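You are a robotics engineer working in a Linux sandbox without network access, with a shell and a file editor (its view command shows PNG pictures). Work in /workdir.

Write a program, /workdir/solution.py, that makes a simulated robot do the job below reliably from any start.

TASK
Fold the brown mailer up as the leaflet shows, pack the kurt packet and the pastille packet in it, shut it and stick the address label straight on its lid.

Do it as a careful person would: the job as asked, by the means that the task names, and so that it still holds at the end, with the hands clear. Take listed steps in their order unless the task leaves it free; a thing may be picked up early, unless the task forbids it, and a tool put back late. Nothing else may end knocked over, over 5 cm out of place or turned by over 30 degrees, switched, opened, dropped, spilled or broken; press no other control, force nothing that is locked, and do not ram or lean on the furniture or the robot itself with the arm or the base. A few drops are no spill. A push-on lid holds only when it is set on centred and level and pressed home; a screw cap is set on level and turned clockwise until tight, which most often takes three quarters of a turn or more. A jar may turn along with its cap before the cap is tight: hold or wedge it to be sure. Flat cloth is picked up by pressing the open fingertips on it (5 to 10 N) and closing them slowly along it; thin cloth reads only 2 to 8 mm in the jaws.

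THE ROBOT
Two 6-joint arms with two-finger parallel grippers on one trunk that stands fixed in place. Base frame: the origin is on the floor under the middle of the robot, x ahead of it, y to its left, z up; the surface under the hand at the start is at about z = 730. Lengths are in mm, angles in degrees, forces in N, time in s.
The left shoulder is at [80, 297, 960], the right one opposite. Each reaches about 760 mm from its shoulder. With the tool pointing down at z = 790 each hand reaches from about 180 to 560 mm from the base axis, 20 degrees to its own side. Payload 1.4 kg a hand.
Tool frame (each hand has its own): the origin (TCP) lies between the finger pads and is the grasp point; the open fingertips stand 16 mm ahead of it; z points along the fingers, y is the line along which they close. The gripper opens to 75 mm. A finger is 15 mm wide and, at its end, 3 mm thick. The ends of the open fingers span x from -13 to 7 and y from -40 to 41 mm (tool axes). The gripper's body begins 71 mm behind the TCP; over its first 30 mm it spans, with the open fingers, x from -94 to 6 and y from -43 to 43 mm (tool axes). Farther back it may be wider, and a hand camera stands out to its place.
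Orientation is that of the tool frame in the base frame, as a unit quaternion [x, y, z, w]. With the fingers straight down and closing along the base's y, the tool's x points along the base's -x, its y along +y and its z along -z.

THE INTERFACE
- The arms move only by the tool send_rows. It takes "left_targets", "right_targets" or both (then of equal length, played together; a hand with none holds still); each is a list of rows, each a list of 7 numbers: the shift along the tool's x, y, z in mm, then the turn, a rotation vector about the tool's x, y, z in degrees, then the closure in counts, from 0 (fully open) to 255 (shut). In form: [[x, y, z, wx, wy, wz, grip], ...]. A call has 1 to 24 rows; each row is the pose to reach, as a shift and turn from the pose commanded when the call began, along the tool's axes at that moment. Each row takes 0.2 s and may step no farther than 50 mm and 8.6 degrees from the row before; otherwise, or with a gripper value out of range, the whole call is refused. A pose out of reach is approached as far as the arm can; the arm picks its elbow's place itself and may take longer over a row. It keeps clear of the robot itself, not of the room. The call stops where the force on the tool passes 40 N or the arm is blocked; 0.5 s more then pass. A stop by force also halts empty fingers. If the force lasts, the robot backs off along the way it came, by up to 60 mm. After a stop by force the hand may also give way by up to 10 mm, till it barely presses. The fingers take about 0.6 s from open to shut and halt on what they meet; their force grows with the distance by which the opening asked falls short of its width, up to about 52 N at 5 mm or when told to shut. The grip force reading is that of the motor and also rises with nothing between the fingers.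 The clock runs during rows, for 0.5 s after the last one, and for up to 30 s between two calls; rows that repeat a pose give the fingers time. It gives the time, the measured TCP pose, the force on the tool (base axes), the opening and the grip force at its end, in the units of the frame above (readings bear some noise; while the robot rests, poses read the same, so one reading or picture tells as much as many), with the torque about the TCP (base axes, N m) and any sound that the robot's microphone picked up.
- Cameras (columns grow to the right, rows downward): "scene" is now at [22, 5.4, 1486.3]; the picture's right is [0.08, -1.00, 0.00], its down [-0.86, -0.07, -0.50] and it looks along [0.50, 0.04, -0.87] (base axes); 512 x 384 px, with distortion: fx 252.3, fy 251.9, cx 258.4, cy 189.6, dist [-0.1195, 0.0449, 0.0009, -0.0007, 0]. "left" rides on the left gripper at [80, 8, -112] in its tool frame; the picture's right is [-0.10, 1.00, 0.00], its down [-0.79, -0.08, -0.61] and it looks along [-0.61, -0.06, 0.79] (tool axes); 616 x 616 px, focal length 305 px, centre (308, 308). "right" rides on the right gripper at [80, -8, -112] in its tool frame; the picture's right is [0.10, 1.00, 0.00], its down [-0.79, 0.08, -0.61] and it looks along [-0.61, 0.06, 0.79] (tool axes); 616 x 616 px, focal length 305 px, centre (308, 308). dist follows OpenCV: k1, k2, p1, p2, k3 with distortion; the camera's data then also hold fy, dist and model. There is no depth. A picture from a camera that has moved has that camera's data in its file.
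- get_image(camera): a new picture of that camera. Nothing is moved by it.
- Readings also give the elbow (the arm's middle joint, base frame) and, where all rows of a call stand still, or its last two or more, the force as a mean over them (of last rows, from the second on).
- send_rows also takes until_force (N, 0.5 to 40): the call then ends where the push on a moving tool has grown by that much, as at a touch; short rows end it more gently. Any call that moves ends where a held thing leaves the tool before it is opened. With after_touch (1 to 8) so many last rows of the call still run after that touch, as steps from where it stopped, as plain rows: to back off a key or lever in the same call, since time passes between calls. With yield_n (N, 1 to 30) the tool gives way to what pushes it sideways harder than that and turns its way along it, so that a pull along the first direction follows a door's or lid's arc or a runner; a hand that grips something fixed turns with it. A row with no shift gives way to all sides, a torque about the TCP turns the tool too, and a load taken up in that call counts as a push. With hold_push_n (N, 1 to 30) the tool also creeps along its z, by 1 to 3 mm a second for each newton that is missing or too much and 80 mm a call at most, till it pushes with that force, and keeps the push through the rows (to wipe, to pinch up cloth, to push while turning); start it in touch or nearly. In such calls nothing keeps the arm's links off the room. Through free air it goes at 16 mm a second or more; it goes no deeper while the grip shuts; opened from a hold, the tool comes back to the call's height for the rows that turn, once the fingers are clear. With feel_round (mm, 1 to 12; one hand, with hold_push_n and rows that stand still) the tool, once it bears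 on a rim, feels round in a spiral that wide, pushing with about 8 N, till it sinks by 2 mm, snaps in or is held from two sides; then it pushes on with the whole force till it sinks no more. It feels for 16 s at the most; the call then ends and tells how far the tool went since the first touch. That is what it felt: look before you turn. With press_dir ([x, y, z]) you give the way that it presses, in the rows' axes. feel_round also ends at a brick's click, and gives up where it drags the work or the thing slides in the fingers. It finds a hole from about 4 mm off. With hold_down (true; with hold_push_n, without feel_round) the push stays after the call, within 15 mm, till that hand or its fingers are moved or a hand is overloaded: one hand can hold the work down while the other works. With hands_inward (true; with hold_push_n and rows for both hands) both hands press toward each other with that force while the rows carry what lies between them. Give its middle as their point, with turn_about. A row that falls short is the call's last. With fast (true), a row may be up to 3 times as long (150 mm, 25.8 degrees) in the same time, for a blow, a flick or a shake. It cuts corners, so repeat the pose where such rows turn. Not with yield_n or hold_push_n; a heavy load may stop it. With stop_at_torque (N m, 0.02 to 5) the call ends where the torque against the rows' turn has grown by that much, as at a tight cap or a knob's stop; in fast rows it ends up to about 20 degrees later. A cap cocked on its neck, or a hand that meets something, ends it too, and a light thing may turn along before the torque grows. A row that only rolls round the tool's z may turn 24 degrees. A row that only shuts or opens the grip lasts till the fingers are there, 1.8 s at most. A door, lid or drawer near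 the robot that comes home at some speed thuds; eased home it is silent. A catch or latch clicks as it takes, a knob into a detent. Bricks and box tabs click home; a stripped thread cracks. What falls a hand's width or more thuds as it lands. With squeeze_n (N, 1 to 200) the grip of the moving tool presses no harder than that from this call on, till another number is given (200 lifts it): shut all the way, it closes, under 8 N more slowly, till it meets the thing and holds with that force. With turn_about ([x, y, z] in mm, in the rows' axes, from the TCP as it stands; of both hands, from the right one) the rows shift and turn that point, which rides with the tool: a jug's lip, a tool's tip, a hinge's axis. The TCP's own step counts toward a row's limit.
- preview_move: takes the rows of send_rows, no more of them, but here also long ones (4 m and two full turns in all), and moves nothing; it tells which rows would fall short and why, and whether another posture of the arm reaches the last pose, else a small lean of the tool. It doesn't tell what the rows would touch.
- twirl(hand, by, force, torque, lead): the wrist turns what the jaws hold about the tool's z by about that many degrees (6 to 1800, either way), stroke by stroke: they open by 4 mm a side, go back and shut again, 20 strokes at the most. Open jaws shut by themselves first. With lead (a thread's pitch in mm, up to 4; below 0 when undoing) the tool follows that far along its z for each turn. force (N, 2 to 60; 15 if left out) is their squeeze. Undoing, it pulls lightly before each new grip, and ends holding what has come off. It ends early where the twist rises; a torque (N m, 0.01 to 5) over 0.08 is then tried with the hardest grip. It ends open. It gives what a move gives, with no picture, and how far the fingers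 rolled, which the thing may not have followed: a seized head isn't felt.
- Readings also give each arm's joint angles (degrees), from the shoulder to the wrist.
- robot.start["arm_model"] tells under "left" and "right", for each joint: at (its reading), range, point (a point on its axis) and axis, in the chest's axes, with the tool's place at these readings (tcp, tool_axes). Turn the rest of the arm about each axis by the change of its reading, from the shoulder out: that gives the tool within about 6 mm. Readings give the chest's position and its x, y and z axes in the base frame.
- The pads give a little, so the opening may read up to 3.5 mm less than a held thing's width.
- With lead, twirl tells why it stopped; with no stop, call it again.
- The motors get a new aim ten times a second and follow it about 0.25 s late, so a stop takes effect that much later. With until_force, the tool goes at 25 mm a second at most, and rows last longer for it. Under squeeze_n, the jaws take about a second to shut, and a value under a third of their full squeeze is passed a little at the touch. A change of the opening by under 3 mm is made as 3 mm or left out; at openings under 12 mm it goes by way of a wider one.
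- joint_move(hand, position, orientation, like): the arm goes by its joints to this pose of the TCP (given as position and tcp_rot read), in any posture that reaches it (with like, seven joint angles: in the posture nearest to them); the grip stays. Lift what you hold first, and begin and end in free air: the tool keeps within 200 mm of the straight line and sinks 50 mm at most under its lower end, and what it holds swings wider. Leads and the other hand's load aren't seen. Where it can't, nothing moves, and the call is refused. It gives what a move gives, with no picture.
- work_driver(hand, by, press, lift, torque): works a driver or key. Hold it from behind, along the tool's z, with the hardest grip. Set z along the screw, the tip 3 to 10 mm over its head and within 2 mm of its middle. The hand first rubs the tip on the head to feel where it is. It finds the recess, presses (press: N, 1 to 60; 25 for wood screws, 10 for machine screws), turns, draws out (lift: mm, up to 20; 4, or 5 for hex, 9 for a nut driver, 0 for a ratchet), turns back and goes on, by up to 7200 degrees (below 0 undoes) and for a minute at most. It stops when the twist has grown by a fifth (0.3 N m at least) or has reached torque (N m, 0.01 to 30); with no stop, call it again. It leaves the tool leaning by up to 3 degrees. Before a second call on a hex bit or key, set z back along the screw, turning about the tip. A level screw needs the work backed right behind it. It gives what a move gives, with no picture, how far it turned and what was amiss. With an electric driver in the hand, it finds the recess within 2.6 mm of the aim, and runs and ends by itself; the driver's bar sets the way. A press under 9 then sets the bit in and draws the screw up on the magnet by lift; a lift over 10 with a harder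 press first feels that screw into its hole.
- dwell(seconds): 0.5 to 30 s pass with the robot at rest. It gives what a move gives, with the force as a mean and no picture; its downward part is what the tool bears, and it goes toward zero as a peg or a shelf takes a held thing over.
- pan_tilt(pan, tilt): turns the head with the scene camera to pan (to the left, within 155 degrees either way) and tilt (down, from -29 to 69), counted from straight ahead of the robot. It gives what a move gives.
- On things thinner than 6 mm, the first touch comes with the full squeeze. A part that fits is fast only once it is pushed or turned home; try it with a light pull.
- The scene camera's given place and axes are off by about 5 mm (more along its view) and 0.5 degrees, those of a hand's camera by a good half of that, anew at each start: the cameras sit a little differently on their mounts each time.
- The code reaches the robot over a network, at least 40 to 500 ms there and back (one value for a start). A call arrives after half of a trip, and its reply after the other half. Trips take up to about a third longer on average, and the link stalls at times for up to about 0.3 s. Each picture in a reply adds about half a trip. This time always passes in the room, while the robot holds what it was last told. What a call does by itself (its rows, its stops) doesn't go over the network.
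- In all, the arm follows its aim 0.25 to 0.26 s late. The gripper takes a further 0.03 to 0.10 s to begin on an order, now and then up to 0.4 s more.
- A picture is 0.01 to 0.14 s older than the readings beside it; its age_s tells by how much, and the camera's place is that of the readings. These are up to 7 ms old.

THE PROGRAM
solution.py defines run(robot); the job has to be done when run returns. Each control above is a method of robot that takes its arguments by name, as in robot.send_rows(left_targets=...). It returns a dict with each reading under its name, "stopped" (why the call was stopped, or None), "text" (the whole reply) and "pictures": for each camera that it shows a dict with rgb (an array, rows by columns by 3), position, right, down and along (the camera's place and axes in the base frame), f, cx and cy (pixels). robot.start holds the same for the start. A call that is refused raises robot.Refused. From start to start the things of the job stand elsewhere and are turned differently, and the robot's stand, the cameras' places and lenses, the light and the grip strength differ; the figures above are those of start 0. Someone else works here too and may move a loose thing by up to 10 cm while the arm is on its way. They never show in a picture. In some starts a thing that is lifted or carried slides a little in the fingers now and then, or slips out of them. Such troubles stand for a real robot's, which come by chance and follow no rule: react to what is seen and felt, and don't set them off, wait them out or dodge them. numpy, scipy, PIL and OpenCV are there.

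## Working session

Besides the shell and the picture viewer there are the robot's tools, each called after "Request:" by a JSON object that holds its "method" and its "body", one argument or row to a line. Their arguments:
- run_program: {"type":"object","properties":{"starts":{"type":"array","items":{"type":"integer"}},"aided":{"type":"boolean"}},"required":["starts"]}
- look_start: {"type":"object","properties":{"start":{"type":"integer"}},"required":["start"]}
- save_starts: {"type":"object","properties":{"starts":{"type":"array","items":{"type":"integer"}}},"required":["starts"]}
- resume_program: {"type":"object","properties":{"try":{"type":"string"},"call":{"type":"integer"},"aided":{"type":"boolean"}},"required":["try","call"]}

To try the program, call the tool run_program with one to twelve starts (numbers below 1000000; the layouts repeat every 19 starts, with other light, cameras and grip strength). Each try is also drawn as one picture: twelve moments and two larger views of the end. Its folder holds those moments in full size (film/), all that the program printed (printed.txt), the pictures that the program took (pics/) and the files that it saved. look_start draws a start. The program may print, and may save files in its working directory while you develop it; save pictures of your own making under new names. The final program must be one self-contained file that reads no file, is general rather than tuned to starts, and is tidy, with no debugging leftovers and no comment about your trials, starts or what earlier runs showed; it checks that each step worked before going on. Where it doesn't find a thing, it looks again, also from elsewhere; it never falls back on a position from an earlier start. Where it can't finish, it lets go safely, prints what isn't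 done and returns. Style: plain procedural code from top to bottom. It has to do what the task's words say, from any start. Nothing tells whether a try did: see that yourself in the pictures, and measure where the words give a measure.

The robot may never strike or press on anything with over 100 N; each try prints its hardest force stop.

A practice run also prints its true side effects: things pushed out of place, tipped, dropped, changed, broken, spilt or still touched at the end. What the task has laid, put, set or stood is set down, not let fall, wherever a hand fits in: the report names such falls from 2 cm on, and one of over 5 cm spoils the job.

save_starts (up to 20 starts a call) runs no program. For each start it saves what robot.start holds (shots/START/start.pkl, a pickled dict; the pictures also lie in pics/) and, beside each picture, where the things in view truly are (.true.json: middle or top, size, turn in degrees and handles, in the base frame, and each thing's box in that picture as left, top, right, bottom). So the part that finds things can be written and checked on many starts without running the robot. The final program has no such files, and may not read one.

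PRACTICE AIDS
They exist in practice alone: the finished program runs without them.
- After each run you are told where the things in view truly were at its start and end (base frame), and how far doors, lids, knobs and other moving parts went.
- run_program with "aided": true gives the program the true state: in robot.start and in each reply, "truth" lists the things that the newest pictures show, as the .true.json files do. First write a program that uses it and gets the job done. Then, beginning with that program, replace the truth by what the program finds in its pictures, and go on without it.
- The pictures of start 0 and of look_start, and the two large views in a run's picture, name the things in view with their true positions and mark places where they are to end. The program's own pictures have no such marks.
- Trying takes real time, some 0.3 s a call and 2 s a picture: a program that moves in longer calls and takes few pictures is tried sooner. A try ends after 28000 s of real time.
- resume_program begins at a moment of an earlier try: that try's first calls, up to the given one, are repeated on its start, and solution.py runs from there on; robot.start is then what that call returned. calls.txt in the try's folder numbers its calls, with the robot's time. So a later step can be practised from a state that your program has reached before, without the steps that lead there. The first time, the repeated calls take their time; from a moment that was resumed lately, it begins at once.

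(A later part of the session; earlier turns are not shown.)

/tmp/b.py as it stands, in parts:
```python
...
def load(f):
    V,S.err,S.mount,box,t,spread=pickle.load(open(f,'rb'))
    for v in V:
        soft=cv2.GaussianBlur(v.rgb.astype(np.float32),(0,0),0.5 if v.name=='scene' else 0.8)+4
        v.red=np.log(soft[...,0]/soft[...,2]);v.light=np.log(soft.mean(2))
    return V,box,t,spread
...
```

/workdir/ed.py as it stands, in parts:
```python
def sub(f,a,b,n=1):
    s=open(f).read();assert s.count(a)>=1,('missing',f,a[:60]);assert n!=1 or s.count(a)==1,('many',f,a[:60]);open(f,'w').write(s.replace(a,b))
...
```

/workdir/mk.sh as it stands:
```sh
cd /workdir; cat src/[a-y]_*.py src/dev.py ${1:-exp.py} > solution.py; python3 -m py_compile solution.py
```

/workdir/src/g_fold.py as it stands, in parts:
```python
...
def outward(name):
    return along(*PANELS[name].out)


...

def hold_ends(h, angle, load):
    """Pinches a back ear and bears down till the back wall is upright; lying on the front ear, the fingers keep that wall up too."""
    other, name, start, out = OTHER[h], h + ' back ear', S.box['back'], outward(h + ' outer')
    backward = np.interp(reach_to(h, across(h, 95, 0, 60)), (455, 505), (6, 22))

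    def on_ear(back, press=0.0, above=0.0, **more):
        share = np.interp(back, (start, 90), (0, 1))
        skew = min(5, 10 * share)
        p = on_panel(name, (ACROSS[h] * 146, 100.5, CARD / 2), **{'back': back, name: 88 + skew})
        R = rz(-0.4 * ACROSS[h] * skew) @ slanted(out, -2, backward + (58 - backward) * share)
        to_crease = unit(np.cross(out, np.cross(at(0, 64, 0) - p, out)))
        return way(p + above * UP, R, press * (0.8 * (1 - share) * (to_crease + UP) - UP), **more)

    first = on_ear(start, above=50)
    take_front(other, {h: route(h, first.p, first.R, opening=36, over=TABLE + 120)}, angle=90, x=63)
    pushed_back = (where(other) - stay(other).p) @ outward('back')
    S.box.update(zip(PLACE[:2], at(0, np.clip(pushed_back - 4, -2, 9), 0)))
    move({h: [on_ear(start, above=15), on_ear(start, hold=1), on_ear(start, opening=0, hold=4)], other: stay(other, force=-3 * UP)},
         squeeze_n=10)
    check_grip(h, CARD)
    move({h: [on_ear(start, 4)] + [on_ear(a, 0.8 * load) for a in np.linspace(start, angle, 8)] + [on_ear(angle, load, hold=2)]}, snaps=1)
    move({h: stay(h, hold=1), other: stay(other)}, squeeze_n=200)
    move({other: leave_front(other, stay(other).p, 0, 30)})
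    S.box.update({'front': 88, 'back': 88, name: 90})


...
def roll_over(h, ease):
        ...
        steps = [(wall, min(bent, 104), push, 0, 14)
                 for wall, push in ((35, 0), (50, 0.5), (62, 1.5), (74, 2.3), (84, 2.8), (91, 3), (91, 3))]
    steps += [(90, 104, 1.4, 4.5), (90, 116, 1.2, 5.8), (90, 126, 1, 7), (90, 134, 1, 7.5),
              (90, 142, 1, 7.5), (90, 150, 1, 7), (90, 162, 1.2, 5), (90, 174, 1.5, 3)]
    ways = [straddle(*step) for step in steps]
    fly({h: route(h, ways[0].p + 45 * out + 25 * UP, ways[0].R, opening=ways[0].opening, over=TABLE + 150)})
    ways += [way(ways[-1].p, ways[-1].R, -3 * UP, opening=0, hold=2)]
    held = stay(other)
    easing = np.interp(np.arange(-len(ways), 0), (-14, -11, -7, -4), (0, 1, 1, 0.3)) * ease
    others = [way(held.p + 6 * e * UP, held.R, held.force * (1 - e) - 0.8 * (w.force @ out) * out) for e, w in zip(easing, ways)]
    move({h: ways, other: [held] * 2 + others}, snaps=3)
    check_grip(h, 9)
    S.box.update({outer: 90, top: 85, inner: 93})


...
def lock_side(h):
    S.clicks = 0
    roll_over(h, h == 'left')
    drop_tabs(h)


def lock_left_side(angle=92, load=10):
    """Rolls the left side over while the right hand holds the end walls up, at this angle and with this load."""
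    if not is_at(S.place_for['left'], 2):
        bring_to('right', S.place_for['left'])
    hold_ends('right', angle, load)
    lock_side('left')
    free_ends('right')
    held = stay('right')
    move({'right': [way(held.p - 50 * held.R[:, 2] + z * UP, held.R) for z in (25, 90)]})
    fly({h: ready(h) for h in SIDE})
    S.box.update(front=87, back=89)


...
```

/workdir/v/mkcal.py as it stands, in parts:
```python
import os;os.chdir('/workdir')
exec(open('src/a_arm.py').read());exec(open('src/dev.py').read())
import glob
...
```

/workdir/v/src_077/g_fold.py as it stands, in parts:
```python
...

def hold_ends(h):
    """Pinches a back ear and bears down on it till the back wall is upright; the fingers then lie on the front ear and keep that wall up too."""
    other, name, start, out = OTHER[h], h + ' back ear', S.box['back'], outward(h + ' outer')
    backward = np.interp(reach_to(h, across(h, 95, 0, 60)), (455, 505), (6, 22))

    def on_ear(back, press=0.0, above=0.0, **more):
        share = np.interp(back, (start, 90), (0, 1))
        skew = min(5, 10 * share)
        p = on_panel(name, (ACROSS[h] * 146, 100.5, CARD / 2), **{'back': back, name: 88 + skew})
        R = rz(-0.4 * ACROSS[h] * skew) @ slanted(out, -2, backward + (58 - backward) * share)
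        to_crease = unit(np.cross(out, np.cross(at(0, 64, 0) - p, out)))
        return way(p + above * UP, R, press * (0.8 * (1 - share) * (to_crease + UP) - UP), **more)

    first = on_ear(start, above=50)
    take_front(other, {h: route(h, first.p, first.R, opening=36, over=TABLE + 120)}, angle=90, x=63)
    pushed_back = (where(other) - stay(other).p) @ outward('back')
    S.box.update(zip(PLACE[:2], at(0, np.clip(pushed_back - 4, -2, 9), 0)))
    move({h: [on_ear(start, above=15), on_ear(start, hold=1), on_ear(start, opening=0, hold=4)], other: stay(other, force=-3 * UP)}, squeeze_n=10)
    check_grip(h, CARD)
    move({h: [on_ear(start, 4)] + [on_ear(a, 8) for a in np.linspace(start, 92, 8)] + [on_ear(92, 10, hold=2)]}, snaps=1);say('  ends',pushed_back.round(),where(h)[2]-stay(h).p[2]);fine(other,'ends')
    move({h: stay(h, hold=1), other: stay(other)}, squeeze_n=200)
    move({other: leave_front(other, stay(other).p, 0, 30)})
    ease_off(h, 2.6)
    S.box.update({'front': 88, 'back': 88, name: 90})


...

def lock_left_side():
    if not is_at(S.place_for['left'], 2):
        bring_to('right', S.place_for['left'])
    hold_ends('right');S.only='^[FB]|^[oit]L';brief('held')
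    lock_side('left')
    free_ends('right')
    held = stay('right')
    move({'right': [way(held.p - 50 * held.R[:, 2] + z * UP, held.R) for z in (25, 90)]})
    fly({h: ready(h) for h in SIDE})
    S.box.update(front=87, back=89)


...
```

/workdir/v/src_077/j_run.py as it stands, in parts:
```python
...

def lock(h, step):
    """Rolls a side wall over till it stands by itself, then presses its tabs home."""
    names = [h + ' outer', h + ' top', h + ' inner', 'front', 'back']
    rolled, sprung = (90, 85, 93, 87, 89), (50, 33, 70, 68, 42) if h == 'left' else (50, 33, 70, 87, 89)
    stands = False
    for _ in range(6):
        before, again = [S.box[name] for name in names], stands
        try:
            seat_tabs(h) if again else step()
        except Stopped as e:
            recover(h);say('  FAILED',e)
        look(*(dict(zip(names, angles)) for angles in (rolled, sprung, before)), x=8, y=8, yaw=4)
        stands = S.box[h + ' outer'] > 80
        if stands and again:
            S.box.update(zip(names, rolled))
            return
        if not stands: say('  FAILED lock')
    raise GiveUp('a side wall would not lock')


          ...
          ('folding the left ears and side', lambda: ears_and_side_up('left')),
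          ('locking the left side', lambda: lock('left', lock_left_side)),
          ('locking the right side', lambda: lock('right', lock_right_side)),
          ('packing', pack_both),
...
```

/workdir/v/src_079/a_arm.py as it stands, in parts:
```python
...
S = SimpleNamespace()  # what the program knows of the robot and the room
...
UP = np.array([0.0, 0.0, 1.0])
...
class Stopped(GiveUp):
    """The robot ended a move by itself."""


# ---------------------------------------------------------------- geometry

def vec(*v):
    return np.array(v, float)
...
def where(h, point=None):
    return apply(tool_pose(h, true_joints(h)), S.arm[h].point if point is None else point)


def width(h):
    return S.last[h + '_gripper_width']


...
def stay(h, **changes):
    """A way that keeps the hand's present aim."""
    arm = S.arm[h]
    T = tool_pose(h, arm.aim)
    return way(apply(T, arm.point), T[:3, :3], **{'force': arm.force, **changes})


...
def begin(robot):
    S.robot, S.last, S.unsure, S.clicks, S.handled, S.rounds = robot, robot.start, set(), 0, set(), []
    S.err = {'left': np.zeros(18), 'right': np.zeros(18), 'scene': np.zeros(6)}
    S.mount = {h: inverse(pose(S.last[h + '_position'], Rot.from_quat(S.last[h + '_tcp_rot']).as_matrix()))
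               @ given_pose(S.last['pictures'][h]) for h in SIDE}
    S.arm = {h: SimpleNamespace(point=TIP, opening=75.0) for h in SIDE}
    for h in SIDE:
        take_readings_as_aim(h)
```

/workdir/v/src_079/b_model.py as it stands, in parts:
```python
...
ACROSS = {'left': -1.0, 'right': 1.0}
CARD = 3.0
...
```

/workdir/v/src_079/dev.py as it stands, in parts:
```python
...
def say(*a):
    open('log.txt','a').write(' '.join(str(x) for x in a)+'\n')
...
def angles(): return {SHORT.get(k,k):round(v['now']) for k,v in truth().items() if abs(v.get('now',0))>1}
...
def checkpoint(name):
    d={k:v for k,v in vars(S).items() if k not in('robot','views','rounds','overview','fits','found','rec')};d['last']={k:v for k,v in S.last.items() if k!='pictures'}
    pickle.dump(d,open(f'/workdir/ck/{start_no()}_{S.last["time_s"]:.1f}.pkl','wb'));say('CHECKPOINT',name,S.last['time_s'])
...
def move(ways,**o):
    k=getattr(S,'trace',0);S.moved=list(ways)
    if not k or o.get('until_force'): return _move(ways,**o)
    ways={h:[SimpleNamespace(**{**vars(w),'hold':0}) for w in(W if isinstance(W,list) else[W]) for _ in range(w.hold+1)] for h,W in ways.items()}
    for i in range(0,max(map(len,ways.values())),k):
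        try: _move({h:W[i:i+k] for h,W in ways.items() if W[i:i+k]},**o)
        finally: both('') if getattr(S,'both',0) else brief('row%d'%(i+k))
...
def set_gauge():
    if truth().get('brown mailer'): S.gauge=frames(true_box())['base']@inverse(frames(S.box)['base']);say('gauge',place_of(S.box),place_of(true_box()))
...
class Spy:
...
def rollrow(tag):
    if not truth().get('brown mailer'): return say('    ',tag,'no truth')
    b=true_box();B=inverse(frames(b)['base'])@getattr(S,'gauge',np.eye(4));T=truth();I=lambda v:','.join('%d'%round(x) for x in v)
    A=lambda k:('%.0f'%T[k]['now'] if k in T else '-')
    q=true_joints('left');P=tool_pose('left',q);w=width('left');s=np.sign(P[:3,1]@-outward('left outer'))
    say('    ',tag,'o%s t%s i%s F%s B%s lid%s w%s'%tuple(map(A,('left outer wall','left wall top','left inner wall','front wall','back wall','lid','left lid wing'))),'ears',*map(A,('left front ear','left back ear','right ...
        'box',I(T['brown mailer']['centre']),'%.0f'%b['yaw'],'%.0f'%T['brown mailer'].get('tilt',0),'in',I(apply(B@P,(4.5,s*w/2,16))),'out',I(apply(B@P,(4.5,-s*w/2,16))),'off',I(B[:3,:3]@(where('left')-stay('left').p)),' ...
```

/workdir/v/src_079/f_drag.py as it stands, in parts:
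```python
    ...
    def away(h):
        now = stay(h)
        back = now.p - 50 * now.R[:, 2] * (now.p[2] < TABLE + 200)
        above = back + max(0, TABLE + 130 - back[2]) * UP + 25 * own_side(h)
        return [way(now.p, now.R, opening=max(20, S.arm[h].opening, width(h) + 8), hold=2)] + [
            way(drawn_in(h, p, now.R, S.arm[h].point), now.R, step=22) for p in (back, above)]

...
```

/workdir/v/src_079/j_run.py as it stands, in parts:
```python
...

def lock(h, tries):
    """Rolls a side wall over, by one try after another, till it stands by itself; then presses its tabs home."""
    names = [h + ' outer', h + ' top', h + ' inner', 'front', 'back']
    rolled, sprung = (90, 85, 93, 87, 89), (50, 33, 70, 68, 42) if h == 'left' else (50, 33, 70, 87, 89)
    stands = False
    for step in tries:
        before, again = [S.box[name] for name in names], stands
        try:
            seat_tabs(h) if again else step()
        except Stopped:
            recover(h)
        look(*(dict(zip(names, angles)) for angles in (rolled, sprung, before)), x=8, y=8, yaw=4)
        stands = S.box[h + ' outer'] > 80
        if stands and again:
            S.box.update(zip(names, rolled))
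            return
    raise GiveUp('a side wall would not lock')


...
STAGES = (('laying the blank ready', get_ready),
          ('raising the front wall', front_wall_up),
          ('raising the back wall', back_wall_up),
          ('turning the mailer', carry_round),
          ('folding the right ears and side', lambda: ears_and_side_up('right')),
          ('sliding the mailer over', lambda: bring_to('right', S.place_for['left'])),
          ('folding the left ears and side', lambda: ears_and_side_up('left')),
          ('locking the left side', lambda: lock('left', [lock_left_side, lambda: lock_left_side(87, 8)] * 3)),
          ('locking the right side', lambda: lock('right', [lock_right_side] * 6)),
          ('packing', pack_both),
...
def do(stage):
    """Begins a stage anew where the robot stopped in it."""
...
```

```bash
cd /workdir; for s in 402 405 410 315 284; do echo "== $s"; grep -aE "^ +r[0-9]+ " runs/079_start$s/log.txt | head -20 | tr -s ' ' | cut -c1-150 | awk 'NR<=8 || (NR>=11 && NR<=16)'; done
```

```text
== 402
 r0 o- t1 i1 F87 B92 lid2 w- ears - - 88 92 box 461,-35,731 -90 0 in -235,8,64 out -258,7,45 off 1,-8,-3 R 92,13,41 off 2,1,4
 r4 o46 t1 i1 F- B92 lid- w- ears - 88 88 92 box 461,-35,731 -90 0 in -173,14,63 out -194,13,41 off 0,-2,-6 R 93,14,41 off 3,1,5
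 r6 o72 t-2 i-4 F- B- lid- w0 ears - 89 88 92 box 461,-35,732 -90 0 in -134,16,96 out -160,16,59 off -3,0,1 R 92,13,40 off 2,1,4
 r8 o78 t-8 i-9 F- B- lid- w0 ears 88 89 88 92 box 471,-43,734 -94 1 in -125,15,98 out -157,11,53 off -22,16,-2 R 92,12,40 off 11,4,4
 r10 o79 t-10 i-11 F- B- lid- w0 ears 88 89 91 95 box 469,-51,731 -93 0 in -121,14,81 out -153,9,37 off -24,10,-14 R 88,13,40 off 15,5,4
 r12 o76 t-6 i-6 F- B- lid- w0 ears 88 89 100 105 box 456,-69,731 -83 0 in -120,14,60 out -162,16,25 off -21,-21,-27 R 79,15,41 off 22,5,5
 r14 o64 t6 i6 F- B92 lid- w- ears 86 89 85 110 box 453,-82,731 -80 0 in -134,22,40 out -183,26,19 off -35,-22,-33 R 74,16,41 off 29,4,4
 r17 o64 t6 i6 F- B91 lid- w- ears 86 88 85 109 box 451,-83,732 -81 0 in -135,21,39 out -184,25,19 off -35,-23,-33 R 76,16,42 off 31,0,0
 r0 o- t1 i1 F87 B92 lid2 w- ears - - 88 91 box 456,-36,731 -89 0 in -237,13,64 out -259,13,45 off -1,-4,-4 R 93,13,39 off 3,-2,-2
 r4 o45 t1 i1 F- B92 lid- w- ears - 88 88 91 box 456,-36,731 -89 0 in -173,15,64 out -193,15,42 off 0,-2,-5 R 93,14,39 off 3,-2,-1
 r6 o72 t-2 i-3 F- B- lid- w1 ears - 89 89 92 box 456,-36,732 -90 0 in -135,15,96 out -159,14,60 off -3,0,1 R 92,15,39 off 3,-2,-1
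 r8 o78 t-8 i-9 F- B- lid- w1 ears 88 89 92 95 box 464,-50,734 -92 1 in -126,16,96 out -158,13,51 off -16,13,-4 R 89,13,39 off 14,2,-1
 r10 o80 t-11 i-13 F- B- lid- w2 ears 89 89 96 98 box 460,-59,731 -89 0 in -119,18,79 out -152,15,34 off -17,3,-16 R 85,14,39 off 18,2,-2
 r12 o71 t-1 i-1 F- B92 lid- w2 ears 87 89 103 107 box 450,-74,731 -81 0 in -120,18,60 out -162,20,24 off -19,-22,-27 R 78,16,38 off 23,1,-2
== 405
 r0 o- t1 i1 F92 B92 lid4 w- ears - - 88 92 box 448,-34,731 -93 0 in -236,9,62 out -259,9,43 off 1,-9,-5 R 90,11,37 off 1,2,1
 r4 o45 t1 i1 F- B92 lid- w- ears - 88 88 92 box 448,-34,731 -93 0 in -173,13,63 out -193,13,41 off 0,-4,-6 R 89,11,37 off 0,1,1
 r6 o72 t-2 i-3 F- B- lid- w1 ears - 89 88 92 box 448,-34,731 -93 0 in -134,16,96 out -159,17,59 off -2,0,1 R 89,11,37 off 1,1,1
 r8 o78 t-8 i-9 F- B- lid- w1 ears 89 89 88 92 box 453,-44,731 -97 0 in -128,15,93 out -160,10,48 off -22,10,-7 R 89,13,38 off 10,3,1
 r10 o79 t-10 i-11 F- B- lid- w1 ears 89 89 91 95 box 451,-50,731 -95 0 in -119,17,79 out -152,12,35 off -22,6,-15 R 86,12,38 off 13,4,1
 r12 o77 t-8 i-8 F- B- lid- w1 ears 89 89 101 104 box 442,-67,731 -89 0 in -122,12,64 out -164,11,29 off -22,-18,-22 R 79,14,37 off 22,4,1
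 r14 o74 t-5 i-5 F- B92 lid- w- ears 88 89 103 107 box 443,-82,731 -89 0 in -137,14,59 out -183,15,37 off -30,-14,-15 R 74,14,37 off 33,5,1
 r17 o65 t4 i4 F- B92 lid- w- ears 86 89 87 109 box 438,-88,734 -87 1 in -141,16,54 out -189,19,34 off -31,-20,-19 R 73,14,43 off 37,1,0
 r0 o- t6 i5 F92 B90 lid5 w- ears - - 88 91 box 440,-33,731 -89 0 in -238,8,62 out -261,8,43 off -1,-10,-6 R 91,10,38 off 3,-2,-3
 r4 o40 t6 i5 F92 B- lid- w- ears - 86 89 91 box 440,-33,731 -89 0 in -174,15,64 out -194,16,43 off 0,-2,-4 R 91,11,38 off 2,-2,-3
 r6 o67 t4 i2 F- B- lid- w1 ears - 88 89 91 box 441,-33,731 -89 0 in -137,16,95 out -162,16,58 off -4,1,0 R 91,9,38 off 2,-2,-3
 r8 o78 t-7 i-10 F- B- lid- w1 ears 89 89 89 92 box 448,-43,731 -93 0 in -130,13,95 out -162,9,50 off -23,11,-5 R 90,10,37 off 12,0,-3
 r10 o79 t-10 i-11 F- B- lid- w2 ears 89 89 93 96 box 446,-51,731 -91 0 in -120,16,80 out -153,11,36 off -20,7,-14 R 86,10,37 off 16,0,-3
 r12 o83 t-2 i-2 F- B91 lid- w-1 ears 87 89 89 107 box 432,-67,731 -81 0 in -108,18,65 out -150,21,29 off -9,-22,-22 R 75,13,37 off 18,-1,-3
== 410
 r0 o- t1 i1 F92 B92 lid4 w- ears - - 88 91 box 441,-28,731 -89 0 in -235,10,63 out -258,10,44 off 1,-7,-4 R 91,12,37 off 1,0,1
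 r4 o45 t1 i1 F- B92 lid- w- ears - 88 88 91 box 441,-28,731 -89 0 in -173,15,65 out -194,15,43 off -1,-2,-4 R 91,12,37 off 1,0,1
 r6 o72 t-2 i-3 F- B- lid- w0 ears - 89 88 91 box 441,-28,731 -89 0 in -134,15,95 out -159,16,59 off -3,-2,0 R 91,12,38 off 1,1,2
 r8 o78 t-8 i-9 F- B- lid- w0 ears 89 89 89 92 box 450,-38,732 -93 0 in -130,15,96 out -163,11,51 off -25,14,-4 R 90,12,39 off 11,4,2
 r10 o78 t-8 i-9 F- B- lid- w0 ears 89 89 89 92 box 451,-41,731 -93 0 in -123,15,82 out -156,9,38 off -30,13,-12 R 89,11,39 off 12,4,3
 r12 o71 t-2 i-2 F- B- lid- w0 ears 89 89 103 105 box 438,-67,731 -84 0 in -123,10,63 out -165,11,28 off -18,-21,-23 R 77,14,38 off 25,4,2
 r14 o65 t4 i4 F- B92 lid- w- ears 86 89 97 110 box 433,-79,731 -80 0 in -133,18,46 out -180,24,26 off -29,-25,-27 R 72,16,38 off 31,2,2
 r17 o65 t5 i5 F- B91 lid- w- ears 86 89 86 110 box 431,-80,732 -81 0 in -137,19,44 out -184,23,25 off -32,-25,-28 R 74,16,41 off 33,-1,-1
 r0 o- t6 i5 F68 B88 lid5 w- ears - - 86 92 box 444,-33,731 -90 0 in -235,7,64 out -258,6,44 off 2,-8,-4 R 91,14,42 off 2,1,2
 r4 o41 t6 i5 F- B88 lid- w- ears - 85 86 92 box 445,-33,731 -90 0 in -172,12,67 out -192,12,45 off 2,-1,-2 R 90,13,42 off 2,0,2
 r6 o70 t7 i5 F- B- lid- w1 ears 86 88 86 92 box 445,-33,731 -90 0 in -129,10,97 out -154,11,60 off 4,-3,2 R 90,13,42 off 2,1,2
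 r8 o89 t10 i7 F- B- lid- w1 ears 89 90 86 92 box 445,-33,731 -90 0 in -89,9,106 out -120,10,59 off 8,-4,6 R 90,13,42 off 1,0,1
 r10 o90 t22 i16 F- B- lid- w1 ears 93 90 86 93 box 445,-33,731 -90 0 in -74,8,98 out -105,8,50 off 8,-5,2 R 90,13,42 off 2,0,1
 r12 o90 t42 i19 F- B- lid- w1 ears 97 90 87 93 box 445,-33,731 -90 0 in -64,7,86 out -103,8,50 off 7,-6,0 R 90,13,42 off 1,0,2
== 315
 r0 o- t1 i1 F92 B92 lid1 w- ears - - 88 91 box 434,-40,731 -90 0 in -238,10,63 out -261,9,44 off 1,-9,-4 R 90,13,37 off 3,0,1
 r4 o44 t1 i1 F- B92 lid- w- ears - 88 88 91 box 434,-40,731 -90 0 in -178,16,64 out -198,16,42 off -3,-2,-5 R 90,13,37 off 3,-1,1
 r6 o71 t-1 i-2 F- B- lid- w0 ears - 89 89 91 box 435,-40,732 -90 0 in -136,16,96 out -161,16,59 off -2,-1,1 R 90,12,38 off 3,0,2
 r8 o78 t-8 i-9 F- B- lid- w0 ears 89 89 90 93 box 442,-46,736 -95 3 in -123,16,97 out -154,12,52 off -18,14,-2 R 90,14,38 off 10,1,1
 r10 o79 t-9 i-10 F- B- lid- w1 ears 89 89 90 93 box 442,-51,732 -94 0 in -122,17,82 out -154,11,38 off -28,11,-12 R 89,13,38 off 13,3,2
 r12 o75 t-6 i-6 F- B92 lid- w1 ears 89 89 105 106 box 429,-76,731 -84 0 in -123,12,61 out -165,13,26 off -19,-23,-25 R 76,16,38 off 23,3,2
 r14 o66 t4 i4 F- B92 lid- w- ears 87 89 107 111 box 427,-91,731 -82 0 in -136,19,49 out -185,23,28 off -30,-23,-24 R 71,18,38 off 33,3,2
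 r17 o66 t4 i4 F- B91 lid- w- ears 86 88 90 110 box 426,-92,733 -83 1 in -140,17,47 out -189,20,28 off -32,-24,-25 R 73,18,43 off 35,1,0
 r0 o- t1 i1 F68 B88 lid1 w- ears - - 86 92 box 441,-39,731 -90 0 in -237,7,64 out -260,7,45 off 1,-9,-3 R 90,15,42 off 2,0,1
 r4 o44 t1 i1 F- B88 lid- w- ears - 85 86 92 box 441,-39,732 -90 0 in -176,14,66 out -196,14,44 off -1,-2,-3 R 90,15,42 off 2,0,1
 r6 o72 t2 i1 F- B- lid- w1 ears 86 88 86 93 box 441,-39,731 -90 0 in -132,14,98 out -157,15,61 off 2,-1,3 R 89,15,42 off 2,0,1
 r8 o90 t7 i6 F- B- lid- w1 ears 91 90 86 93 box 441,-39,731 -90 0 in -90,13,106 out -121,14,59 off 8,-3,5 R 89,15,42 off 2,0,1
 r10 o90 t23 i13 F- B- lid- w1 ears 94 90 86 93 box 441,-39,731 -90 0 in -76,11,97 out -107,11,50 off 7,-5,1 R 90,15,42 off 2,0,1
 r12 o90 t43 i16 F- B- lid- w1 ears 97 90 86 93 box 441,-39,731 -90 0 in -65,11,88 out -104,11,51 off 7,-5,1 R 89,16,42 off 1,1,2
== 284
 r0 o- t1 i1 F84 B92 lid2 w- ears - - 88 93 box 445,-41,732 -97 0 in -238,8,62 out -261,7,43 off 0,-9,-5 R 90,15,38 off 2,2,2
 r4 o44 t1 i1 F- B92 lid- w- ears - 88 88 93 box 445,-41,732 -97 0 in -175,14,63 out -195,14,42 off 0,-2,-6 R 90,15,37 off 2,2,1
 r6 o70 t-0 i-2 F- B- lid- w0 ears 86 89 88 93 box 445,-41,732 -97 1 in -133,15,94 out -158,15,57 off 0,-1,-2 R 90,15,38 off 2,3,2
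 r8 o78 t-8 i-10 F- B- lid- w0 ears 88 89 87 93 box 450,-45,735 -100 2 in -122,14,97 out -154,11,51 off -21,8,-3 R 92,15,38 off 7,3,2
 r10 o80 t-11 i-12 F- B- lid- w- ears 88 89 89 94 box 448,-48,736 -100 3 in -111,13,80 out -144,7,35 off -22,3,-15 R 91,16,38 off 10,3,1
 r12 o77 t-9 i-7 F- B- lid- w- ears 88 89 96 100 box 442,-64,736 -95 3 in -118,13,70 out -160,10,36 off -26,-9,-16 R 85,16,39 off 20,6,2
 r14 o68 t1 i1 F- B92 lid- w- ears 87 89 97 109 box 431,-88,732 -89 0 in -133,14,45 out -182,18,23 off -30,-27,-28 R 75,19,39 off 33,4,2
 r17 o67 t3 i2 F- B92 lid- w- ears 86 89 86 108 box 427,-90,733 -90 1 in -136,15,44 out -186,18,23 off -31,-28,-29 R 77,18,40 off 37,-2,-2
 r0 o- t1 i1 F67 B89 lid2 w- ears - - 86 91 box 450,-42,732 -96 0 in -237,5,63 out -260,4,44 off -1,-4,-5 R 92,15,38 off 2,-1,-3
 r4 o45 t1 i1 F- B89 lid- w- ears - 86 86 91 box 450,-42,732 -96 0 in -173,8,64 out -193,8,42 off 0,-2,-5 R 92,15,37 off 3,-1,-3
 r6 o72 t2 i1 F- B- lid- w-0 ears 86 88 86 91 box 450,-42,732 -96 1 in -128,10,98 out -153,11,61 off 4,-1,2 R 92,15,37 off 2,-2,-3
 r8 o90 t8 i7 F- B- lid- w-0 ears 91 90 86 92 box 450,-42,732 -96 0 in -88,5,103 out -119,6,57 off 8,-6,3 R 92,14,37 off 2,-2,-3
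 r10 o90 t26 i13 F- B- lid- w-0 ears 94 90 86 92 box 449,-42,731 -96 0 in -74,7,95 out -104,6,49 off 7,-7,0 R 91,16,37 off 1,-2,-4
 r12 o90 t40 i24 F- B- lid- w-0 ears 97 90 86 93 box 449,-43,731 -95 0 in -65,9,85 out -106,8,48 off 4,-6,-2 R 91,14,37 off 2,-2,-4
```

```bash
cd /workdir && for s in 404 408 403 333 326; do echo "== $s"; grep -aE "^ +r[0-9]+ " runs/079_start$s/log.txt | head -10 | tr -s ' ' | cut -c1-150 | awk 'NR<=8'; done; grep -a -c RECOVER runs/079*/log.txt; grep -a STOP runs/079*/trace.txt | cut -c1-200
```

```text
== 404
 r0 o- t0 i1 F92 B89 lid3 w- ears - - 88 89 box 448,5,731 -91 0 in -234,5,64 out -257,4,45 off 0,-8,-3 R 93,12,39 off 1,0,3
 r4 o46 t1 i1 F- B- lid- w- ears 88 86 88 89 box 448,5,731 -91 0 in -172,10,66 out -192,9,44 off -1,-3,-3 R 93,12,39 off 1,0,3
 r6 o73 t2 i1 F- B- lid- w0 ears 89 88 89 89 box 448,5,731 -91 0 in -128,13,97 out -153,13,60 off 2,-1,2 R 93,12,39 off 1,0,3
 r8 o90 t9 i7 F- B- lid- w0 ears 90 90 89 90 box 448,5,731 -91 0 in -88,8,104 out -118,9,58 off 6,-5,4 R 93,12,39 off 2,1,3
 r10 o90 t27 i13 F- B- lid- w0 ears 90 90 89 90 box 448,5,731 -91 0 in -73,7,95 out -104,7,48 off 6,-7,-1 R 93,12,39 off 1,0,3
 r12 o90 t52 i12 F- B- lid- w-0 ears 90 90 90 91 box 448,5,731 -91 0 in -61,8,87 out -99,8,50 off 7,-6,0 R 92,12,39 off 1,1,3
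 r14 o90 t69 i16 F- B- lid- w-0 ears 90 90 90 91 box 448,5,731 -91 0 in -53,7,74 out -99,7,48 off 5,-7,-2 R 92,12,39 off 0,1,3
 r17 o90 t70 i16 F- B- lid- w-0 ears 90 90 88 91 box 446,6,732 -92 0 in -53,8,73 out -100,7,48 off 4,-7,-2 R 94,13,39 off 2,-2,-3
== 408
 r0 o- t1 i1 F92 B90 lid4 w- ears - - 89 90 box 443,-36,731 -90 0 in -237,3,62 out -260,2,43 off 1,-11,-5 R 92,11,40 off 4,0,4
 r4 o44 t1 i1 F92 B- lid- w- ears - 86 89 90 box 443,-36,731 -90 0 in -176,10,64 out -196,10,42 off -2,-4,-5 R 92,11,40 off 4,0,4
 r6 o72 t2 i2 F- B- lid- w0 ears 89 88 89 91 box 443,-36,731 -90 0 in -131,11,97 out -156,11,60 off 3,-3,2 R 91,11,40 off 3,-1,4
 r8 o90 t8 i6 F- B- lid- w0 ears 90 90 89 91 box 443,-36,731 -90 0 in -91,11,105 out -121,12,59 off 7,-3,5 R 92,11,40 off 3,0,4
 r10 o90 t24 i13 F- B- lid- w0 ears 90 90 89 91 box 443,-36,731 -90 0 in -77,11,97 out -108,11,51 off 6,-3,2 R 92,11,40 off 4,0,4
 r12 o90 t49 i12 F- B- lid- w-2 ears 90 90 89 91 box 443,-36,731 -90 0 in -64,11,88 out -105,11,50 off 6,-3,0 R 92,11,40 off 3,0,4
 r14 o90 t69 i15 F- B- lid- w-2 ears 90 90 89 91 box 443,-36,731 -90 0 in -54,11,74 out -100,11,48 off 7,-3,-1 R 91,11,40 off 3,0,4
 r17 o90 t71 i17 F- B- lid- w-2 ears 90 90 88 92 box 442,-35,733 -91 1 in -55,11,72 out -102,10,47 off 5,-4,-3 R 92,11,42 off 3,-2,0
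== 403
 r0 o- t1 i1 F92 B91 lid-0 w- ears - - 88 92 box 441,-28,731 -91 0 in -237,4,64 out -260,4,45 off -1,-7,-3 R 93,12,41 off 3,1,5
 r4 o46 t1 i1 F92 B- lid- w- ears - 87 88 92 box 441,-28,731 -91 0 in -173,10,64 out -193,10,43 off 0,-2,-4 R 92,11,41 off 3,0,5
 r6 o72 t2 i1 F- B- lid- w0 ears 89 89 88 92 box 441,-28,731 -91 0 in -130,11,96 out -155,11,59 off 1,-1,1 R 92,11,41 off 2,0,5
 r8 o90 t9 i8 F- B- lid- w0 ears 90 90 88 92 box 441,-28,731 -91 0 in -89,9,105 out -120,9,58 off 7,-4,5 R 92,12,42 off 2,1,5
 r10 o90 t27 i13 F- B- lid- w0 ears 90 90 88 92 box 442,-28,731 -91 0 in -75,9,97 out -105,10,51 off 6,-2,2 R 92,11,42 off 3,1,5
 r12 o90 t53 i12 F- B- lid- w-1 ears 90 90 89 92 box 442,-28,731 -91 0 in -63,9,86 out -104,9,48 off 6,-3,-2 R 92,11,42 off 2,1,6
 r14 o90 t69 i20 F- B- lid- w-1 ears 90 90 89 92 box 442,-28,731 -91 0 in -54,9,70 out -101,9,45 off 5,-3,-5 R 92,11,41 off 3,0,5
 r17 o90 t71 i22 F- B- lid- w-1 ears 90 90 88 91 box 440,-27,733 -92 1 in -55,9,69 out -102,8,44 off 3,-4,-6 R 93,10,42 off 3,-3,0
== 333
 r0 o- t1 i1 F92 B88 lid-0 w- ears - - 89 91 box 450,73,731 -90 0 in -234,7,66 out -256,6,47 off 1,-8,-2 R 93,11,40 off 2,0,4
 r4 o46 t1 i1 F- B- lid- w- ears 88 86 89 91 box 450,73,731 -90 0 in -172,13,64 out -192,12,42 off -1,-1,-5 R 93,10,40 off 2,0,3
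 r6 o73 t2 i1 F- B- lid- w0 ears 89 88 89 91 box 450,73,731 -90 0 in -127,10,90 out -152,9,53 off 3,-5,-5 R 94,10,39 off 2,0,3
 r8 o90 t11 i9 F- B- lid- w0 ears 90 90 89 91 box 450,73,731 -90 0 in -88,7,101 out -118,7,54 off 7,-7,0 R 93,10,39 off 2,0,3
 r10 o90 t30 i13 F- B- lid- w0 ears 90 90 89 91 box 450,73,731 -90 0 in -73,9,95 out -103,9,48 off 7,-5,-1 R 94,10,39 off 2,0,3
 r12 o90 t53 i12 F- B- lid- w0 ears 90 90 90 91 box 450,73,731 -90 0 in -60,9,86 out -99,9,50 off 8,-5,0 R 93,10,39 off 2,0,3
 r14 o90 t69 i15 F- B- lid- w0 ears 90 90 90 91 box 450,73,731 -90 0 in -53,9,74 out -99,9,49 off 5,-5,-1 R 93,10,39 off 1,0,3
 r17 o90 t70 i16 F- B- lid- w0 ears 90 90 88 92 box 449,73,732 -90 0 in -53,10,74 out -100,10,48 off 4,-5,-2 R 94,10,40 off 3,-1,-3
== 326
 r0 o- t1 i1 F92 B91 lid2 w- ears - - 88 91 box 442,-36,731 -91 0 in -239,1,62 out -262,0,43 off 0,-9,-5 R 92,16,36 off 5,0,0
 r4 o44 t1 i1 F- B91 lid- w- ears - 88 88 91 box 442,-36,731 -91 0 in -177,10,64 out -197,9,43 off -1,-2,-4 R 91,16,36 off 5,0,0
 r6 o71 t2 i2 F- B- lid- w0 ears 89 89 88 91 box 442,-36,731 -91 0 in -132,12,98 out -157,12,61 off 3,-1,3 R 92,16,36 off 5,0,0
 r8 o90 t7 i6 F- B- lid- w-0 ears 90 90 89 91 box 442,-36,731 -91 0 in -91,12,106 out -122,12,59 off 8,-2,5 R 91,16,36 off 5,0,0
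 r10 o90 t20 i13 F- B- lid- w-0 ears 90 90 89 92 box 442,-36,731 -91 0 in -78,12,98 out -109,11,50 off 6,-3,2 R 91,16,36 off 4,0,0
 r12 o90 t45 i13 F- B- lid- w-1 ears 90 90 89 92 box 442,-36,731 -91 0 in -67,12,88 out -106,11,51 off 6,-3,1 R 91,16,36 off 4,0,0
 r14 o90 t68 i14 F- B- lid- w-2 ears 90 90 89 92 box 442,-36,731 -91 0 in -58,12,74 out -105,11,48 off 4,-3,-2 R 91,16,36 off 4,1,0
 r17 o90 t70 i14 F- B- lid- w-2 ears 90 90 88 91 box 440,-35,732 -92 0 in -58,12,72 out -105,10,47 off 3,-4,-3 R 93,17,38 off 6,-3,-4
runs/079_start284/log.txt:5
runs/079_start308/log.txt:0
runs/079_start315/log.txt:3
runs/079_start316/log.txt:0
runs/079_start326/log.txt:0
runs/079_start333/log.txt:0
runs/079_start402/log.txt:4
runs/079_start403/log.txt:0
runs/079_start404/log.txt:0
runs/079_start405/log.txt:4
runs/079_start408/log.txt:1
runs/079_start410/log.txt:3
runs/079_start284/trace.txt:81.5 drag STOP L -50,43,5 o0,0,0 f-1,-5,2 w0 R 134,167,-6 o0,0,0 f-2,6,-1 w0 box 323,13,731,-103,0 
```

```bash
cd /workdir && PYTHONPATH=. python3 - <<'E'
from ed import *
f='src/g_fold.py'
sub(f,"def hold_ends(h, angle, load):","def hold_ends(h):")
sub(f,"(ACROSS[h] * 146, 100.5, CARD / 2)","(ACROSS[h] * 146, S.ear_grip, CARD / 2)")
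sub(f,"[on_ear(a, 0.8 * load) for a in np.linspace(start, angle, 8)] + [on_ear(angle, load, hold=2)]","[on_ear(a, 8) for a in np.linspace(start, 91, 8)] + [on_ear(91, 10, hold=2)]")
sub(f,"(-14, -11, -7, -4), (0, 1, 1, 0.3)","(-15, -12, -7, -4), (0, 1, 1, 0.3)")
sub(f,"""    move({h: ways, other: [held] * 2 + others}, snaps=3)
""","""    move({h: ways[:6], other: [held] * 2 + others[:6]}, snaps=3)
    if bent < 60 and (where(h) - stay(h).p) @ out > 6:
        move({h: ways[4::-1], other: others[4::-1]}, snaps=3)
        raise Caught('a side flap has caught on the wing')
    move({h: ways[6:], other: others[6:]}, snaps=3)
""")
sub(f,'''def lock_left_side(angle=92, load=10):
    """Rolls the left side over while the right hand holds the end walls up, at this angle and with this load."""
''','''def lock_left_side():
    """Rolls the left side over while the right hand holds the end walls up; the lower it grips, the more the lid leans away."""
''')
sub(f,"""    hold_ends('right', angle, load)
    lock_side('left')
""","""    hold_ends('right')
    try:
        lock_side('left')
    except Stopped as trouble:
        S.ear_grip += -3.5 if isinstance(trouble, Caught) else 2
        raise
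""")
f='src/a_arm.py'
sub(f,'''    """The robot ended a move by itself."""
''','''    """The robot ended a move by itself."""


class Caught(Stopped):
    """One flap is in the way of another."""
''')
f='src/j_run.py'
sub(f,"def lock(h, tries):","def lock(h, step):")
sub(f,"    for step in tries:\n","    for _ in range(8):\n")
sub(f,"lock('left', [lock_left_side, lambda: lock_left_side(87, 8)] * 3)","lock('left', lock_left_side)")
sub(f,"lock('right', [lock_right_side] * 6)","lock('right', lock_right_side)")
sub('src/a_arm.py',"""    S.err = {'left': np.zeros(18)""","""    S.ear_grip = 95.5  # how far up the blank a back ear is pinched
    S.err = {'left': np.zeros(18)""")
E
sed -n '/^def roll_over/,/^def drop_tabs/p' src/g_fold.py | tail -22; cat /tmp/lk.py | head -5; grep -a -A3 "rows {" runs/079_start410/log.txt | head -0; for s in 410 315 284; do grep -aE "^ +r(14|17|20|3[0-9]) " runs/079_start$s/log.txt | tail -4 | tr -s ' '| cut -c1-140; done; for s in 402 405 410 315 284; do grep -aE "LOOK.*left outer.*left top" runs/079_start$s/log.txt | cut -c1-170; done
```

```text
                 *[(91, 80, 2, 4.2)] * 4, (91, 92, 1.7, 4)]
    else:
        steps = [(wall, min(bent, 104), push, 0, 14)
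                 for wall, push in ((35, 0), (50, 0.5), (62, 1.5), (74, 2.3), (84, 2.8), (91, 3), (91, 3))]
    steps += [(90, 104, 1.4, 4.5), (90, 116, 1.2, 5.8), (90, 126, 1, 7), (90, 134, 1, 7.5),
              (90, 142, 1, 7.5), (90, 150, 1, 7), (90, 162, 1.2, 5), (90, 174, 1.5, 3)]
    ways = [straddle(*step) for step in steps]
    fly({h: route(h, ways[0].p + 45 * out + 25 * UP, ways[0].R, opening=ways[0].opening, over=TABLE + 150)})
    ways += [way(ways[-1].p, ways[-1].R, -3 * UP, opening=0, hold=2)]
    held = stay(other)
    easing = np.interp(np.arange(-len(ways), 0), (-15, -12, -7, -4), (0, 1, 1, 0.3)) * ease
    others = [way(held.p + 6 * e * UP, held.R, held.force * (1 - e) - 0.8 * (w.force @ out) * out) for e, w in zip(easing, ways)]
    move({h: ways[:6], other: [held] * 2 + others[:6]}, snaps=3)
    if bent < 60 and (where(h) - stay(h).p) @ out > 6:
        move({h: ways[4::-1], other: others[4::-1]}, snaps=3)
        raise Caught('a side flap has caught on the wing')
    move({h: ways[6:], other: others[6:]}, snaps=3)
    check_grip(h, 9)
    S.box.update({outer: 90, top: 85, inner: 93})


def drop_tabs(h):
import sys,re,glob,os,cv2,numpy as np
from PIL import Image
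rows=[]
for d in sys.argv[1:]:
    d='runs/'+d;P=open(d+'/printed.txt').read();t0=float(re.search(r'(\d+) s, done: folding the left ears',P)[1]);m=re.search(r'(\d+) s, done: locking the left',P);t1=float(m[1]) if m else 1e9
 r14 o90 t32 i55 F- B- lid- w-0 ears 95 91 87 93 box 445,-33,731 -90 0 in -56,8,73 out -103,9,48 off 4,-5,-2 R 89,13,42 off 1,0,1
 r17 o90 t31 i59 F- B- lid- w-0 ears 95 91 86 92 box 444,-32,732 -90 1 in -56,9,72 out -103,10,47 off 3,-5,-3 R 93,12,45 off 3,-1,-2
 r20 o90 t20 i80 F- B- lid- w-0 ears 93 92 86 92 box 444,-32,733 -90 1 in -53,11,64 out -99,12,52 off 3,-3,2 R 92,12,46 off 3,-1,-1
 r32 o90 t26 i49 F- B- lid- w-0 ears 94 90 80 86 box 466,-42,731 -100 0 in -98,36,70 out -98,36,70 off 9,36,47 R 96,12,41 off 16,7,-1
 r14 o90 t32 i56 F- B- lid- w1 ears 95 91 86 93 box 441,-39,731 -90 0 in -57,12,73 out -104,12,47 off 4,-4,-3 R 89,15,42 off 1,0,1
 r17 o90 t31 i59 F- B- lid- w1 ears 95 91 86 92 box 440,-39,732 -90 1 in -58,12,71 out -105,12,46 off 3,-5,-4 R 91,14,45 off 3,-2,-2
 r20 o90 t21 i78 F- B- lid- w1 ears 93 94 86 92 box 440,-39,732 -90 1 in -54,15,66 out -100,15,54 off 4,-2,3 R 91,13,45 off 4,-3,-2
 r32 o90 t25 i49 F- B- lid- w1 ears 94 90 83 86 box 462,-47,731 -100 0 in -99,39,70 out -99,39,70 off 9,36,47 R 94,13,41 off 15,5,-1
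 r14 o90 t29 i60 F- B- lid- w-1 ears 95 90 86 93 box 449,-43,731 -95 0 in -56,11,73 out -102,11,48 off 4,-4,-2 R 91,14,37 off 2,-1,-3
 r17 o90 t29 i61 F- B- lid- w-1 ears 95 90 86 90 box 446,-42,732 -97 0 in -56,11,73 out -102,10,48 off 4,-5,-2 R 95,15,38 off 6,-7,-9
 r20 o90 t24 i72 F- B- lid- w-1 ears 94 93 86 90 box 446,-43,731 -98 0 in -51,12,67 out -99,10,54 off 6,-3,4 R 94,16,38 off 7,-7,-8
 r32 o90 t24 i49 F- B- lid- w-1 ears 93 90 86 85 box 468,-53,731 -106 0 in -98,40,70 out -98,40,70 off 9,38,47 R 97,14,37 off 17,3,-6
  LOOK t370 x 409(410) y -126(-127) yaw -51(-51) left outer 33(33) left top 6(6) left inner 5(5) front 68(67) back 47(47)
  LOOK t435 x 407(408) y -124(-125) yaw -47(-47) left outer 32(32) left top 38(38) left inner 77(77) front 68(67) back 47(47)
  LOOK t450 x 396(394) y -129(-126) yaw -56(-56) left outer 37(37) left top 7(7) left inner 7(7) front 68(67) back 46(46)
  LOOK t524 x 435(431) y -69(-66) yaw -81(-81) left outer 43(43) left top 5(5) left inner 5(5) front 70(70) back 42(42)
  LOOK t370 x 396(395) y -128(-124) yaw -51(-51) left outer 35(35) left top 8(8) left inner 10(10) front 68(68) back 46(46)
  LOOK t428 x 453(451) y -36(-34) yaw -97(-97) left outer 50(51) left top 29(19) left inner 52(49) front 63(68) back 46(46)
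  LOOK t422 x 390(388) y -126(-127) yaw -61(-61) left outer 35(35) left top 3(3) left inner 4(4) front 65(68) back 45(45)
  LOOK t484 x 438(432) y -44(-49) yaw -89(-89) left outer 51(51) left top 41(41) left inner 67(48) front 69(68) back 47(47)
  LOOK t492 x 418(418) y -81(-83) yaw -85(-85) left outer 36(36) left top 5(5) left inner 5(5) front 69(69) back 46(46)
  LOOK t558 x 450(446) y -55(-56) yaw -97(-97) left outer 51(51) left top 21(21) left inner 52(48) front 71(67) back 48(48)
```

```bash
cd /workdir && cat > exp.py <<'E'

NAMES='ready front back carry sideR shift sideL lockL lockR pack wings shut label clear'.split()
STEPS=[(n,f) for n,(_,f) in zip(NAMES,STAGES)]
LAST='lockR'
def work():
    for k,(name,f) in enumerate(STEPS):
        S.trace=0;S.only=None
        do(f);S.stage=k+1;checkpoint(name);say('   ',str(angles()).replace("'",'').replace(': ',''))
        if name=='ready': set_gauge()
        if name==LAST: return
def run(robot):
    begin(Spy(robot))
    try: work()
    except (GiveUp,robot.Refused) as e: say('GAVE UP',e,S.last['time_s'],S.last.get('stopped'))

_move9=move
def move(ways,**o):
    if sys._getframe(1).f_code.co_name=='roll_over':
        h=list(ways)[0];n=len(ways[h])
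        if n==6 and h=='left': rollrow('r0 grip %.1f'%S.ear_grip)
        _move9(ways,**o)
        if h=='left': rollrow('r%d'%n)
        else: say('    right roll',n,'lag %.1f'%((where(h)-stay(h).p)@outward('right outer')),{k:v for k,v in angles().items() if k in('oR','tR','iR','B','F','lid')},'w',width(h))
        return
    return _move9(ways,**o)
E
sh mk.sh exp.py; N=0 python3 v/mock.py 7 2>&1 | tail -1; grep -a "GRAZE.*\(hold_ends\|roll_over\)" /tmp/mock_start7/log.txt | cut -c1-160; grep -a "GAVE\|RECOVER" /tmp/mock_start7/log.txt; rm -rf v/src_080; cp -r src v/src_080
```

```text
mock ok: 373 s, 148 calls, 57 pictures
```

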